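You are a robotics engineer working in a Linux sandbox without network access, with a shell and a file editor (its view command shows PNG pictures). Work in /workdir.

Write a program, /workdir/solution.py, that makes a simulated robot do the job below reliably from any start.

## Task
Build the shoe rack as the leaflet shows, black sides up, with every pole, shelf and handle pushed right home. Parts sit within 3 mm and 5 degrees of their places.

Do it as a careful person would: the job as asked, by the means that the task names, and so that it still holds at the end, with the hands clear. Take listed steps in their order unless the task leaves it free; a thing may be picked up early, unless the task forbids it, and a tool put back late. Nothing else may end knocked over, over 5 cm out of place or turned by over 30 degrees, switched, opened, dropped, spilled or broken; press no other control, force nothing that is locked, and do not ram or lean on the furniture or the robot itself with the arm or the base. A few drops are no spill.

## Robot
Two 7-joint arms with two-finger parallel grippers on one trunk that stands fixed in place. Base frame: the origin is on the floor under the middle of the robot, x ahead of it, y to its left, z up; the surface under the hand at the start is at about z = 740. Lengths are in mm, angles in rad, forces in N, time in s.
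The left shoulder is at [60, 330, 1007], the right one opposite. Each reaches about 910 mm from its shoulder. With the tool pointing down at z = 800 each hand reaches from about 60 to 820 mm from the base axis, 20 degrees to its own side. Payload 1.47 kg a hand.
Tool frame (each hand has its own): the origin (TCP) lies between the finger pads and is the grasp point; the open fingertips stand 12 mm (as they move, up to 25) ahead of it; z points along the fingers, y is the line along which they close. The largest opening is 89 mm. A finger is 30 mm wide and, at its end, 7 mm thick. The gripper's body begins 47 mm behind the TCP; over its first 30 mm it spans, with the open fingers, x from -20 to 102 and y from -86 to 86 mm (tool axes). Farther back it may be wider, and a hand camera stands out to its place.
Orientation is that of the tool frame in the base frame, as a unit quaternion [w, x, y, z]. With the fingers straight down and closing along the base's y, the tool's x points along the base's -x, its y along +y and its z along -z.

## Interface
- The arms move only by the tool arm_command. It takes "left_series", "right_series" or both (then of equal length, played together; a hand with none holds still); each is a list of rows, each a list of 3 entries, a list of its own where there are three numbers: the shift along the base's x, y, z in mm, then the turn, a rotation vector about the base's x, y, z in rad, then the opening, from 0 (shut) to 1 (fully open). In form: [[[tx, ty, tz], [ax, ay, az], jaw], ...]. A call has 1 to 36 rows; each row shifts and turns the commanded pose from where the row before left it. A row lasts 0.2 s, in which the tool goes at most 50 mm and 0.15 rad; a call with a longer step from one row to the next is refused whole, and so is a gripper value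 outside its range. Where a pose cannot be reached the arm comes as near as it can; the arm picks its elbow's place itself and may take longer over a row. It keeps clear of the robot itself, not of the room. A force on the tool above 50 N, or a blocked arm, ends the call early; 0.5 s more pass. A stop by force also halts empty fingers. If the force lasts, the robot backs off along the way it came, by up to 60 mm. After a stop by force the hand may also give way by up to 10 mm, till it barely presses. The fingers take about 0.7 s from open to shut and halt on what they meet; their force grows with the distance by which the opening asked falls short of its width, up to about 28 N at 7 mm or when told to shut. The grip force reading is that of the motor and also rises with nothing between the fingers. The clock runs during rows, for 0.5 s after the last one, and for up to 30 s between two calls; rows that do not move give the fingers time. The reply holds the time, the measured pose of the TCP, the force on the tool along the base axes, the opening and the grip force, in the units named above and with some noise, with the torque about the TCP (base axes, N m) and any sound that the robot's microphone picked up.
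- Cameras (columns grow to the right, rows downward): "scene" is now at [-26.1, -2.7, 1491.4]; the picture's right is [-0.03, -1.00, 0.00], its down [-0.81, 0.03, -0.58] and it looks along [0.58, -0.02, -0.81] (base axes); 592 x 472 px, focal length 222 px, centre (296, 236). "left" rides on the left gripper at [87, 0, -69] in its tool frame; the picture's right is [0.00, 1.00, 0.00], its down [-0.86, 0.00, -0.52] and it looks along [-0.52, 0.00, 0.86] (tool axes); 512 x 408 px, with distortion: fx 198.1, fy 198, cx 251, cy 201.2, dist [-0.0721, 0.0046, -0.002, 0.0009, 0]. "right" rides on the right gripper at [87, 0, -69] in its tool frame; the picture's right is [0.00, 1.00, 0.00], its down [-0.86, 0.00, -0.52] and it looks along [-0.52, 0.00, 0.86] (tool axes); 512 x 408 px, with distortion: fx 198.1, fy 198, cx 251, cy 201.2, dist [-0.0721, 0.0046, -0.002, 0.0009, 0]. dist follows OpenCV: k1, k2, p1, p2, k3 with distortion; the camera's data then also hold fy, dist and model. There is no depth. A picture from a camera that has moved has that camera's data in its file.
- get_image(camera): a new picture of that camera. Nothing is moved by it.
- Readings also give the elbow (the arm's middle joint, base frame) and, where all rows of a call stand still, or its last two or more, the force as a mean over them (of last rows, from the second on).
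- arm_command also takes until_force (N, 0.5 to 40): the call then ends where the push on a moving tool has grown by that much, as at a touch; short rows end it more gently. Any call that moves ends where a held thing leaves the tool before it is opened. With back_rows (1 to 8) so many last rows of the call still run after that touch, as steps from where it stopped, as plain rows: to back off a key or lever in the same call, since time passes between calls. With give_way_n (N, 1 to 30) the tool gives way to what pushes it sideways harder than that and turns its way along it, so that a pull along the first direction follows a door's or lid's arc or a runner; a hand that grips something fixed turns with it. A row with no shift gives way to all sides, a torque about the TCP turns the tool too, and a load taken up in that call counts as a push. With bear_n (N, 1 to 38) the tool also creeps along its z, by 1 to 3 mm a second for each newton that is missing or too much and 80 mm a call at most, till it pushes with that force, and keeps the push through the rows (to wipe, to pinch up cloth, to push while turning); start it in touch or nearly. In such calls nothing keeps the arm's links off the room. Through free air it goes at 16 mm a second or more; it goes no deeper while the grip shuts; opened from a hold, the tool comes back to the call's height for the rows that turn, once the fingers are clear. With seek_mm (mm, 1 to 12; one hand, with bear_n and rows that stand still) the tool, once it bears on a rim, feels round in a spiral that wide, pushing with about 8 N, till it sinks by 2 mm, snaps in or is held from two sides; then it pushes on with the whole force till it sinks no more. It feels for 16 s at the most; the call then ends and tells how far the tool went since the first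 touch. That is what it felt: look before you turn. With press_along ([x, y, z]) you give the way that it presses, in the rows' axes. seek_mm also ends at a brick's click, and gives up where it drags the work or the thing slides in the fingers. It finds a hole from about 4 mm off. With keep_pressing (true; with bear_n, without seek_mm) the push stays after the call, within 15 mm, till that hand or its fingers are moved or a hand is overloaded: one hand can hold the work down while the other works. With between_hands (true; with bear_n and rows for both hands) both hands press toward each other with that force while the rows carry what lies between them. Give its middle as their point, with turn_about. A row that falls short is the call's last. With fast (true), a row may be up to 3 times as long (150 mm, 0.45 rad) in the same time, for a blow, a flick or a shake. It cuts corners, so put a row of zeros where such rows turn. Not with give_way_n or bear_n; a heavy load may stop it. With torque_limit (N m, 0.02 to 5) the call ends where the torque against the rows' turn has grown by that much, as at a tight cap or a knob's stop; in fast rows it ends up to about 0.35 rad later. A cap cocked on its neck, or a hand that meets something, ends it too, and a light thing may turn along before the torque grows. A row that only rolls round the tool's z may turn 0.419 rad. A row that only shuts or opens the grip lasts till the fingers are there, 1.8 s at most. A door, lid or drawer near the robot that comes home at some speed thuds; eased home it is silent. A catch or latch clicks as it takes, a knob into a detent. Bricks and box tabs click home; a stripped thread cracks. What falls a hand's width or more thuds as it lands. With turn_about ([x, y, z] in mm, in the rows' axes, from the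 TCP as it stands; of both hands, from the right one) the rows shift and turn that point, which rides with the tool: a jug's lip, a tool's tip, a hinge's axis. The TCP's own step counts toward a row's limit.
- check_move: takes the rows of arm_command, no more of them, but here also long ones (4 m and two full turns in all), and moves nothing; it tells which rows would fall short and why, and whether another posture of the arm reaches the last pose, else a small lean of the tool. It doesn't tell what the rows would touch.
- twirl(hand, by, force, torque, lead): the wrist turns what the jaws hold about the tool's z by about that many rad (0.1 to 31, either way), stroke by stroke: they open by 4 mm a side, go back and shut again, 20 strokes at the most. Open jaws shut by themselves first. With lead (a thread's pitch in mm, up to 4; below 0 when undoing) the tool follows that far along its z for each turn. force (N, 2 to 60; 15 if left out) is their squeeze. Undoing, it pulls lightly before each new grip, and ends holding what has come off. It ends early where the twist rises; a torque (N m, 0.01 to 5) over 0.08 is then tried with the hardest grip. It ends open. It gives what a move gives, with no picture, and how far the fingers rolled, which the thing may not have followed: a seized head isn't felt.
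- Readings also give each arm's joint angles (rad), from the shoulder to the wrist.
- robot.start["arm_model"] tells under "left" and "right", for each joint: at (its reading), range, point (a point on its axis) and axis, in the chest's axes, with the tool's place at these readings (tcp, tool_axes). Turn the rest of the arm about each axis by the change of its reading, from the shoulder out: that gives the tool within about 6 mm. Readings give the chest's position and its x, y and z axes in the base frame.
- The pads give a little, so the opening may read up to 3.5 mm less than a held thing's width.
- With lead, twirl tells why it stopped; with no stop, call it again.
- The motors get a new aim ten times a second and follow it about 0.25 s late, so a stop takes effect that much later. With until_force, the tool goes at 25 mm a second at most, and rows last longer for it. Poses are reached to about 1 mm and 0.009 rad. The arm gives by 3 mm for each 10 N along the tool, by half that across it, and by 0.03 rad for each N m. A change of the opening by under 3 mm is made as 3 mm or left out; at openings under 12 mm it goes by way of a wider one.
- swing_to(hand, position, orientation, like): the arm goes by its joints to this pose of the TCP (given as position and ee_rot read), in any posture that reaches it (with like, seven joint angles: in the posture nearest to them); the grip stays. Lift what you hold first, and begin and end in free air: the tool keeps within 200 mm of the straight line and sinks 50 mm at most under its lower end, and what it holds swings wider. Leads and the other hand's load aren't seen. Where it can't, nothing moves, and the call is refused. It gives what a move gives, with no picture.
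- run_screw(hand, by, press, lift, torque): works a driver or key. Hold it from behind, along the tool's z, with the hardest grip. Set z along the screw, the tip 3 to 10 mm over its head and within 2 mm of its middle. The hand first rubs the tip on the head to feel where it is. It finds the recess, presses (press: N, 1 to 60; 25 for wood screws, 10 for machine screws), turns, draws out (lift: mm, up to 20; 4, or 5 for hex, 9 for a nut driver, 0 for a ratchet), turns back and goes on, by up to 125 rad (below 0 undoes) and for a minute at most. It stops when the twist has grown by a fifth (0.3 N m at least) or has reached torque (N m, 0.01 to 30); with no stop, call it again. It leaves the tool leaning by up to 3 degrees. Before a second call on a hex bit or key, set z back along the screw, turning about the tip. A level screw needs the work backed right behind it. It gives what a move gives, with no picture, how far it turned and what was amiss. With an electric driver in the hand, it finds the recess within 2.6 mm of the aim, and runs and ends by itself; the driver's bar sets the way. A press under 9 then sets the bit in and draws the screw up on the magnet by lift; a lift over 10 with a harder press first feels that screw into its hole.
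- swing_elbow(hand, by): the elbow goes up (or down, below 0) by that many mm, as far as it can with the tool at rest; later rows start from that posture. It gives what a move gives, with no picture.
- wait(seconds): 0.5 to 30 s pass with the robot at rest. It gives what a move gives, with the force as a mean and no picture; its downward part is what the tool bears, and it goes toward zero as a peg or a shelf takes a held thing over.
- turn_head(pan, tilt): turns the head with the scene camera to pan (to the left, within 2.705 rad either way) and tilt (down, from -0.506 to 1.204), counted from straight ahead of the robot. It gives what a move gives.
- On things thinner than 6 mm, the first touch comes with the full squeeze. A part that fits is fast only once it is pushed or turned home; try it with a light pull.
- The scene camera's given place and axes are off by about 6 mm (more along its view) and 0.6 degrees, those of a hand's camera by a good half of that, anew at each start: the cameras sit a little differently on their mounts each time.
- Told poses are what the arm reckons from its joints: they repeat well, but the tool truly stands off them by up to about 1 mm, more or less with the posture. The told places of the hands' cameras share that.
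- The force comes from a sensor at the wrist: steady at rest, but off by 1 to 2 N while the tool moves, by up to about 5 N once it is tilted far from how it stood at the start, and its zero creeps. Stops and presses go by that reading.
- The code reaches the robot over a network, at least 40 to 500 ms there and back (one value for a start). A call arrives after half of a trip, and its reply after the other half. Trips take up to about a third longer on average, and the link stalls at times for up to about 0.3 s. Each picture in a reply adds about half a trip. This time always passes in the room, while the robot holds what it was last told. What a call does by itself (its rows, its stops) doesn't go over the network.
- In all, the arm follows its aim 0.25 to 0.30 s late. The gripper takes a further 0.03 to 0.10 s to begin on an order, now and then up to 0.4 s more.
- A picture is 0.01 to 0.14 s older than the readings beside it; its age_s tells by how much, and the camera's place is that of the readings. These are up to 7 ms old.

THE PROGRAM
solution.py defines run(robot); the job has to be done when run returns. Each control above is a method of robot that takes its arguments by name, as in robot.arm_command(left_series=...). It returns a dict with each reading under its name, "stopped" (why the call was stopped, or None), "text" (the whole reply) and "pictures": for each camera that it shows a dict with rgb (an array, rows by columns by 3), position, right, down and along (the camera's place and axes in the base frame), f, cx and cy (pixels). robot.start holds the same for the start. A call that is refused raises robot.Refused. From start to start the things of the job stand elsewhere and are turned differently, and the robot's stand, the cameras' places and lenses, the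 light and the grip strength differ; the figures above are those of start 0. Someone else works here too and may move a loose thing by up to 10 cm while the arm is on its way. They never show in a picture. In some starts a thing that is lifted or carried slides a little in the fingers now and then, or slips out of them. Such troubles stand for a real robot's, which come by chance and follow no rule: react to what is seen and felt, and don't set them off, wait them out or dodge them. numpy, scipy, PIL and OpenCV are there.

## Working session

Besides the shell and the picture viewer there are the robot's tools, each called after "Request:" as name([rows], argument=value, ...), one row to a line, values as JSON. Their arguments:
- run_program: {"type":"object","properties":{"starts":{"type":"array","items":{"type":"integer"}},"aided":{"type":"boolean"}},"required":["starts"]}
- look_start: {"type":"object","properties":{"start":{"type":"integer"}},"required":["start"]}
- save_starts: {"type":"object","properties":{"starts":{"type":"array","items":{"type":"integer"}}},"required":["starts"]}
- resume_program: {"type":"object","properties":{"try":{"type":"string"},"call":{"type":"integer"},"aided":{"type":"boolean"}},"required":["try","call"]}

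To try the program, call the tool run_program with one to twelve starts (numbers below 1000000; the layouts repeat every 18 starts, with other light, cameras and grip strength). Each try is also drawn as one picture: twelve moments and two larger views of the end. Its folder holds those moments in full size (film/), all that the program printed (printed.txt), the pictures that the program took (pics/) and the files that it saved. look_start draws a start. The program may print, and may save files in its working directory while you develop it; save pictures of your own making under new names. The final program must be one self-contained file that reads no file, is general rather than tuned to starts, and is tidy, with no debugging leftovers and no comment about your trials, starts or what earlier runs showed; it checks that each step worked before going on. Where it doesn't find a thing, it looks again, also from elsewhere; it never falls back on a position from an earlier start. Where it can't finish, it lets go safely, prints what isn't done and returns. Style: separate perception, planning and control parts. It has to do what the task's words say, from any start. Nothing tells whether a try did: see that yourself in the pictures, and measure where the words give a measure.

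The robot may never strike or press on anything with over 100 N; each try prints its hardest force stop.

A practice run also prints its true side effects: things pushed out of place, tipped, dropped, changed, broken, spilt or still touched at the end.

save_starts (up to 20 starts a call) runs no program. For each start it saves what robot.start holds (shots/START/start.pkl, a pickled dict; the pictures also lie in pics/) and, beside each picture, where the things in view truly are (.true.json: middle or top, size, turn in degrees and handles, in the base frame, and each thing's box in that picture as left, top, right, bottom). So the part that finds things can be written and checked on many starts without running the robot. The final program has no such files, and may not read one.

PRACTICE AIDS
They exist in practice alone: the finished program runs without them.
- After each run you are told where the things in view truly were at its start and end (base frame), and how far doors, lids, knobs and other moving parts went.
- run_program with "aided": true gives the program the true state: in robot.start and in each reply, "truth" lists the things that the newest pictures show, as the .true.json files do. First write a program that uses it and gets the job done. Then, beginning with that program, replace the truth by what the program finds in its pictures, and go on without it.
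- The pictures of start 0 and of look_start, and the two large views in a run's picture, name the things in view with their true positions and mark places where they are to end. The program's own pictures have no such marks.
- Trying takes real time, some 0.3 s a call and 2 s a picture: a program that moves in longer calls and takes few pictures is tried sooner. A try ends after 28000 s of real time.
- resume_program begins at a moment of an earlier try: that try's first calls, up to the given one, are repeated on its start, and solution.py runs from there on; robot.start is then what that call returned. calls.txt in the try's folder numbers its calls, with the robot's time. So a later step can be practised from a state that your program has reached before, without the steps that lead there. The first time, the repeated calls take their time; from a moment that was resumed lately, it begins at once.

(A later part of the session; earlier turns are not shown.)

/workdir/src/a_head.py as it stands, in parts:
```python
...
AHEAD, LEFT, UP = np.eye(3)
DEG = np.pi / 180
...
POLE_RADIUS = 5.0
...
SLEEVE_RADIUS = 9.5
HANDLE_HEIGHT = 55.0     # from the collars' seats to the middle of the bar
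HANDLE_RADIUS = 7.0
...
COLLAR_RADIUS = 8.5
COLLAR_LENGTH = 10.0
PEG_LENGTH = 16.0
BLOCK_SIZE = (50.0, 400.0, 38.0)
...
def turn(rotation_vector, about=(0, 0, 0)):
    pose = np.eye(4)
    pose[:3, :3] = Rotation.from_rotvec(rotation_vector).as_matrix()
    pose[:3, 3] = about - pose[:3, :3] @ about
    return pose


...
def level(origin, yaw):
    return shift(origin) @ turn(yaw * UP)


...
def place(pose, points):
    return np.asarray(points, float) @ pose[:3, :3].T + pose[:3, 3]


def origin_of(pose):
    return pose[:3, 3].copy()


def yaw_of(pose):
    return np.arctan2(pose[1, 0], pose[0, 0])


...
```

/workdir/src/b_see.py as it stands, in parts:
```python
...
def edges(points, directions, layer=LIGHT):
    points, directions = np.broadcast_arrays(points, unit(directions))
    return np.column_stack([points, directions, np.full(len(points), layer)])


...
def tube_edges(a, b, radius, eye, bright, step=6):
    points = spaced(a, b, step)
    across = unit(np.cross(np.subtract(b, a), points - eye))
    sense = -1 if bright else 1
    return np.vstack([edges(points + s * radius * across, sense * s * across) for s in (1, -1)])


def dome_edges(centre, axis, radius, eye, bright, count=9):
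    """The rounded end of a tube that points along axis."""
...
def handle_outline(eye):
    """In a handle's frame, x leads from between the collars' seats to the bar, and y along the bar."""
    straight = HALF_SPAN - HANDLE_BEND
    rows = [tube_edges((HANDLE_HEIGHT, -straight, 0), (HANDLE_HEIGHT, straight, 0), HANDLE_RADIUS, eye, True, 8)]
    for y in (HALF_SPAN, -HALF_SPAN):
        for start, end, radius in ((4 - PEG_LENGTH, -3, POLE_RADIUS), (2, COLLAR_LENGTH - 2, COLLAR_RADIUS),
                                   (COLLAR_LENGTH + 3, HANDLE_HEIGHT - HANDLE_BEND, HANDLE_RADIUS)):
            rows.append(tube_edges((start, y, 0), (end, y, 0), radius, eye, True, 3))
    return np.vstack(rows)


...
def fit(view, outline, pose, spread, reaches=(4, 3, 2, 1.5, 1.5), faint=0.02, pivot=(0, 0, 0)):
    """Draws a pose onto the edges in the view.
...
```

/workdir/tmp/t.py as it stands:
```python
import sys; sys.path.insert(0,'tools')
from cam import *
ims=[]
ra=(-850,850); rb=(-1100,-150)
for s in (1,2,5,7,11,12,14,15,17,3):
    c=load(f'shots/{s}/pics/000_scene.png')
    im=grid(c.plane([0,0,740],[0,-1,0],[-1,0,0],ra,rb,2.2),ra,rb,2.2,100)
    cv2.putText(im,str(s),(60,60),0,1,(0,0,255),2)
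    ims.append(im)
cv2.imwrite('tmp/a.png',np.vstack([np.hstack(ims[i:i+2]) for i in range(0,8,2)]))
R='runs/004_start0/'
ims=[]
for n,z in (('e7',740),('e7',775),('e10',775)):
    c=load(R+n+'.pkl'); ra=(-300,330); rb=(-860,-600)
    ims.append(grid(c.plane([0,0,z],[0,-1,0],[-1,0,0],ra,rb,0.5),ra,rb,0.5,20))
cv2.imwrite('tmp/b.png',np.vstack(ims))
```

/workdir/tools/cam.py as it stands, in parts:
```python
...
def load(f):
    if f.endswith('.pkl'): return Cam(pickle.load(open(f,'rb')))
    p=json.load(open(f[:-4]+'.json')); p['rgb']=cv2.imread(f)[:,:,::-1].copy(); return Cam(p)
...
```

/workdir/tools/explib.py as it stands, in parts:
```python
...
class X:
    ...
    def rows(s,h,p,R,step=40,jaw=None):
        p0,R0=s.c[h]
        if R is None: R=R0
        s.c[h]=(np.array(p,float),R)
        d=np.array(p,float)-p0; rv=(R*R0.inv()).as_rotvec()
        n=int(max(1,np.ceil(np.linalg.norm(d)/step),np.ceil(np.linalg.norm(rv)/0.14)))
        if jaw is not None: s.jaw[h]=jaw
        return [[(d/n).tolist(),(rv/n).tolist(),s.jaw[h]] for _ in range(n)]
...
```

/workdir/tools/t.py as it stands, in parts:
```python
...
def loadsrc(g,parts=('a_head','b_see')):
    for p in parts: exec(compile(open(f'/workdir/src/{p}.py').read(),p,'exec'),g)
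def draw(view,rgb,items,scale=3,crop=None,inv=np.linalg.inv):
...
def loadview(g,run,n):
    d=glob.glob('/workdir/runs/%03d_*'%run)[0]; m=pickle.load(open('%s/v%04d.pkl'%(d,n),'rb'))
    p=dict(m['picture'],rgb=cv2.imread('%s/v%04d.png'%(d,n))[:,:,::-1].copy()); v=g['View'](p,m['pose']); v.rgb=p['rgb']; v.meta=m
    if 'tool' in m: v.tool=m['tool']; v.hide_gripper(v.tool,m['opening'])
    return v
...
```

View /workdir/tmp/a.png

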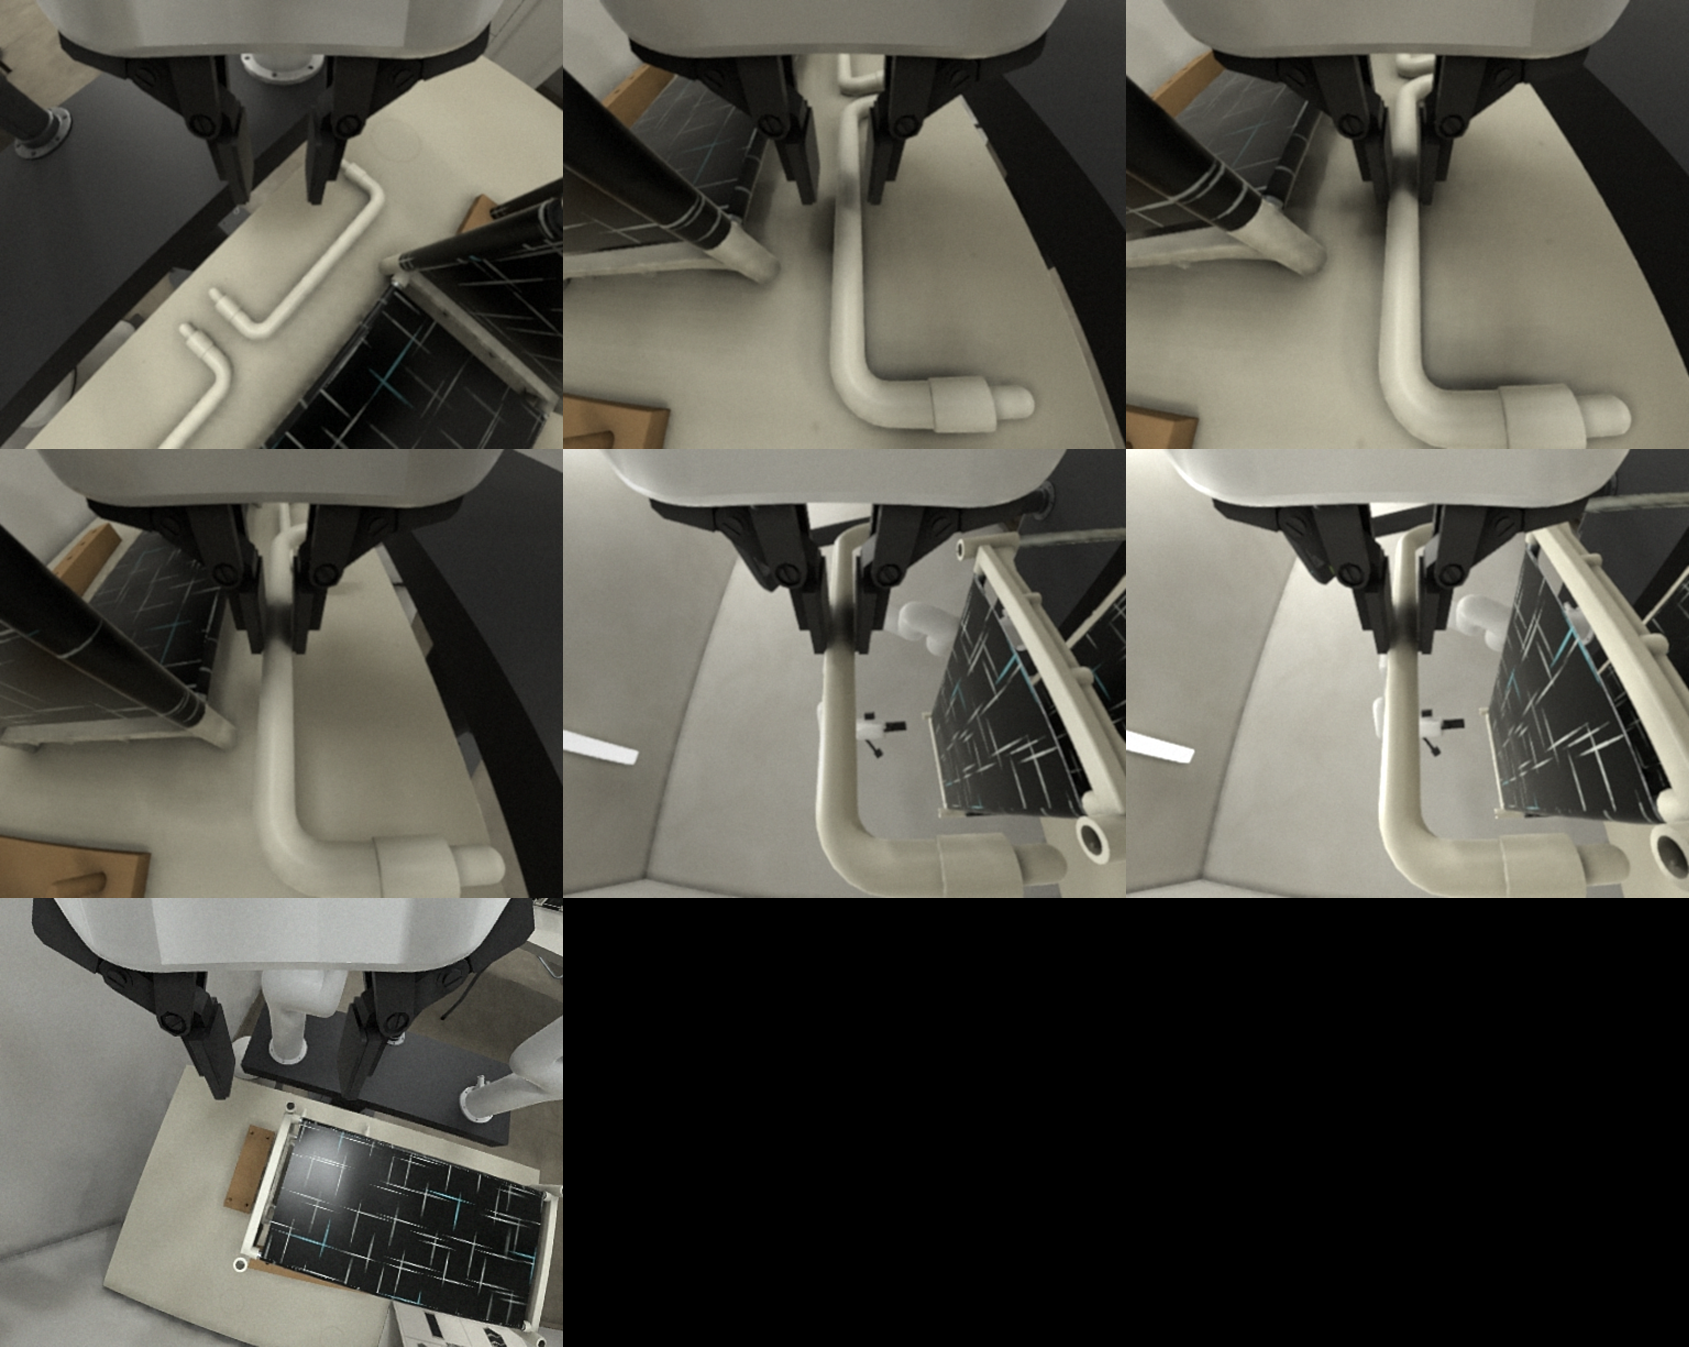

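```bash
cd /workdir; cat > tmp/h1.py <<'E'
import sys; sys.path.insert(0,'tools')
from t import *
g=globals(); loadsrc(g)
ims=[]
pose=level((252.3,130.9,748.5),-0.42*DEG)@turn(1.75*DEG*LEFT,(6,0,0))
for n in (753,758,766):
    v=loadview(g,30,n)
    p,s=fit(v,handle_outline,pose,(2,2,0,0,0,0.01),(4,3,2,2))
    print(origin_of(p),yaw_of(p)/DEG,s)
    def full(eye):
        return np.vstack([handle_outline(eye)]+[dome_edges(np.array([5-PEG_LENGTH,y,0.]),-AHEAD,5,eye,True) for y in(101.5,-101.5)]+[tube_edges((x,101.5,0),(x+.01,101.5,0),10,eye,True) for x in (0,10,20)])
    ims.append(draw(v,v.rgb,[(full,p)],3)[::-1,::-1])
cv2.imwrite('tmp/a.png',np.vstack([ims[1][850:,600:],ims[2][850:,600:],ims[0][420:950,400:1336]]))
E
python3 tmp/h1.py
```

```text
[252.41387782 130.8801623  748.67983295] -0.4106804089638242 0.6460843682289124
[252.98837797 130.4139532  748.66217644] -0.27662267318240985 0.4021110236644745
[252.62013854 131.40182481 748.67364811] -0.6169874454052942 0.18952922523021698
```

View /workdir/tmp/a.png

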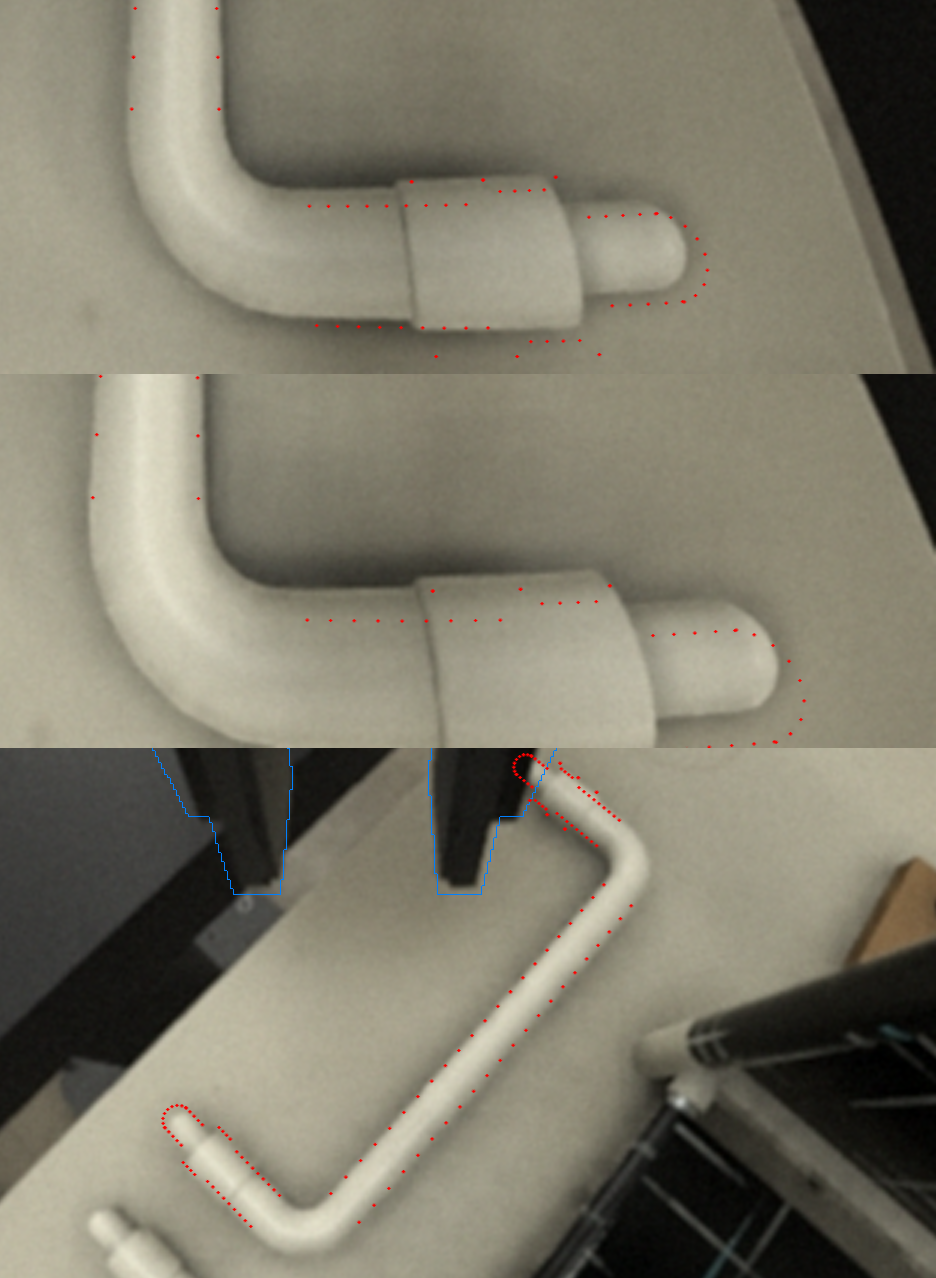

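```bash
cd /workdir; sed -i 's/^HANDLE_HEIGHT = 55.0/HANDLE_HEIGHT = 56.0/; s/^COLLAR_LENGTH = 10.0/COLLAR_LENGTH = 21.0/; s/^PEG_LENGTH = 16.0/PEG_LENGTH = 13.0/' src/a_head.py
python3 - <<'E'
b=open('/workdir/src/b_see.py').read()
b=b.replace("""            rows.append(tube_edges((start, y, 0), (end, y, 0), radius, eye, True, 3))
""","""            rows.append(tube_edges((start, y, 0), (end, y, 0), radius, eye, True, 3))
        rows.append(dome_edges(np.array([POLE_RADIUS - PEG_LENGTH, y, 0]), -AHEAD, POLE_RADIUS, eye, True))
""").replace("(4 - PEG_LENGTH, -3, POLE_RADIUS)","(POLE_RADIUS - PEG_LENGTH, -5, POLE_RADIUS)")
open('/workdir/src/b_see.py','w').write(b)
E
cat > tmp/h1.py <<'E'
import sys; sys.path.insert(0,'tools')
from t import *
g=globals(); loadsrc(g)
ims=[]
pose=level((251.3,130.4,748.5),-0.42*DEG)@turn(1.9*DEG*LEFT,(10,0,0))
for n in (753,758,766):
    v=loadview(g,30,n)
    p,s=fit(v,handle_outline,pose,(2,2,1.5,0.005,0.02,0.01),(4,3,2,2) if n==753 else (8,6,4,3,3))
    print(np.round(place(p,[(0,101.5,0),(56,101.5,0),(56,0,0),(56,-101.5,0)]),1).tolist(),yaw_of(p)/DEG,s)
    def full(eye):
        a=np.linspace(0,np.pi,16); 
        return np.vstack([handle_outline(eye)]+[edges(np.column_stack([a*0+x,101.5+8.5*np.cos(a),8.5*np.sin(a)]),AHEAD) for x in (0,21)])
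    ims.append(draw(v,v.rgb,[(full,p)],3)[::-1,::-1])
cv2.imwrite('tmp/a.png',np.vstack([ims[1][850:,600:],ims[2][850:,600:],ims[0][420:950,400:1336]]))
E
python3 tmp/h1.py
```

```text
[[251.8, 232.3, 749.2], [307.8, 232.0, 748.6], [307.3, 130.5, 748.3], [306.8, 29.0, 748.1]] -0.2957590781401593 0.6257933378219604
[[252.3, 230.6, 747.4], [308.3, 230.2, 747.9], [307.7, 128.7, 748.1], [307.1, 27.2, 748.3]] -0.3485768942231782 0.4642386734485626
[[252.4, 230.0, 748.2], [308.4, 229.4, 748.1], [307.2, 127.9, 748.5], [306.1, 26.4, 749.0]] -0.6507174515514846 0.3344680666923523
```

View /workdir/tmp/a.png

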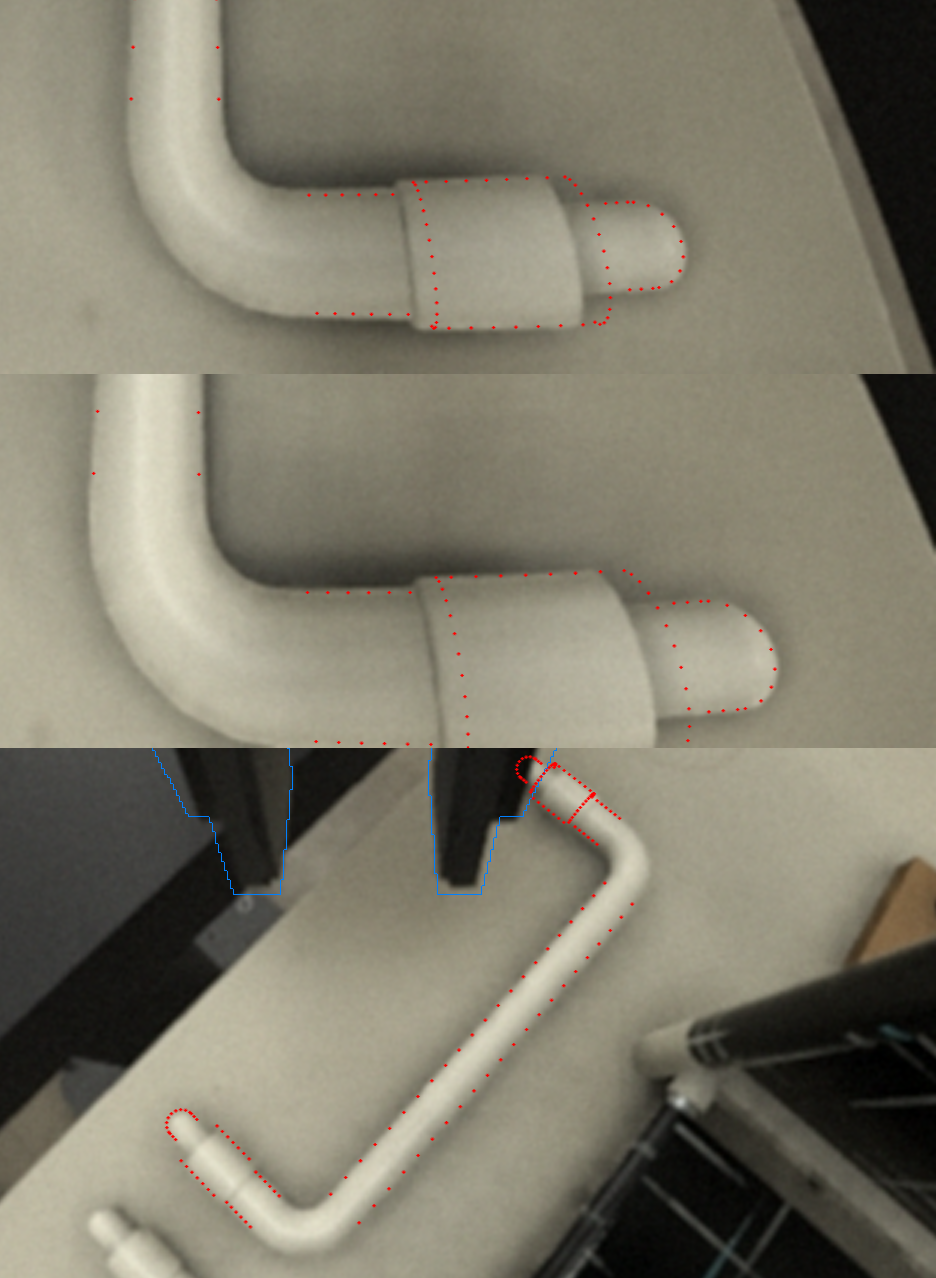

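```bash
cd /workdir; python3 - <<'E'
import json,numpy as np
for s in range(18):
    th={}
    for c in ['scene','left','right']:
        for t in json.load(open(f'shots/{s}/pics/000_{c}.true.json'))['things']: th[(t['name'],tuple(t['centre']))]=t
    sh=sorted([t for t in th.values() if t['name']=='cloth shelf'],key=lambda t:abs(t['centre'][1]))
    b=sh[0]; a=np.radians(b['yaw']+90); a=(a+np.pi/2)%np.pi-np.pi/2; R=np.array([[np.cos(a),np.sin(a)],[-np.sin(a),np.cos(a)]])
    rel=lambda t:'(%d,%d|%d)'%(*(R@(np.array(t['centre'][:2])-b['centre'][:2])),t['yaw'])
    print(s,b['centre'],round(np.degrees(a)),'H',*[rel(t) for t in th.values() if t['name']=='rack handle'],'S',*[rel(t) for t in sh[1:]],'B',*[rel(t) for t in th.values() if t['name']=='pole block'])
E
python3 - <<'E'
import pickle
s=pickle.load(open('/workdir/runs/030_start0/s18.pkl','rb')); print(s['reading'].keys()); print(s['reading']['text'][-400:])
E
```

```text
0 [461.0, -37.0, 763.0] 0 H (-182,167|-1) S (9,497|1) (12,-466|-1) B
1 [529.0, -8.0, 763.0] 2 H (-178,143|3) S (-19,455|0) (-12,-503|0) B
2 [501.0, -74.0, 763.0] -2 H (-212,137|0) S (-46,481|0) (-12,-474|3) B
3 [482.0, 37.0, 763.0] -2 H (-205,138|6) S (39,-488|-1) (-30,476|1) B
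4 [484.0, -45.0, 763.0] 0 H (-190,142|-4) S (-5,511|1) (6,-466|0) B
5 [486.0, -18.0, 763.0] 1 H (-182,144|3) S (-2,473|0) (167,-492|-179) B
6 [480.0, -13.0, 763.0] -2 H (-189,170|0) S (-28,474|-2) (-17,-465|1) B
7 [477.0, -14.0, 763.0] -3 H (-216,126|0) S (-26,468|0) (34,-477|0) B
8 [476.0, -22.0, 763.0] 0 H (-191,119|3) S (5,477|-178) (25,-482|2) B
9 [480.0, -70.0, 763.0] 0 H (-188,163|-6) S (-5,475|0) (-18,-464|7) B
10 [480.0, -20.0, 763.0] 0 H (-181,196|-9) S (-34,481|-3) (69,-475|0) B
11 [474.0, -136.0, 763.0] 0 H (-192,138|-6) S (7,473|-1) (30,-460|4) B
12 [498.0, 65.0, 763.0] -1 H (-206,139|-1) S (72,-472|-178) (-33,456|0) B
13 [510.0, -30.0, 763.0] -4 H (-234,136|-9) S (-103,484|2) (-23,-469|0) B
14 [488.0, 80.0, 763.0] -8 H (-223,85|0) S (34,-473|4) (-78,468|0) B
15 [467.0, 98.0, 763.0] -1 H (-198,84|1) S (97,-475|-1) (-28,473|0) B
16 [480.0, -20.0, 763.0] 0 H (-173,191|3) S (1,455|1) (49,-458|0) B
17 [530.0, -120.0, 763.0] 0 H (-193,143|9) S (-1,480|1) (102,-466|-1) B
dict_keys(['stopped', 'text', 'clock', 'left_position', 'left_ee_rot', 'left_contact_force', 'left_wrist_torque', 'left_opening', 'left_finger_force', 'left_joint angles', 'left_elbow', 'right_position', 'right_ee_rot', 'right_contact_force', 'right_wrist_torque', 'right_opening', 'right_finger_force', 'right_joint angles', 'right_elbow', "right joints allow a turn about the tool's z of", 'chest position', 'chest axes', 'head pan, tilt'])
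0.0, -0.4]
right_wrist_torque: [-0.02, 0.02, -0.01]
right_opening: 60.5
right_finger_force: 0.0
right_joint angles: [0.012, -0.504, 0.143, 1.599, 0.119, 1.693, -0.112]
right_elbow: [-35.8, -324.0, 1289.0]
right joints allow a turn about the tool's z of: [3.84, -3.84]
chest position: [-0.0, -0.1, 1007.1]
chest axes: [[1.0, 0.0, 0.0], [0.0, 1.0, 0.0], [0.0, 0.0, 1.0]]
head pan, tilt: [-0.035, 0.953]
```

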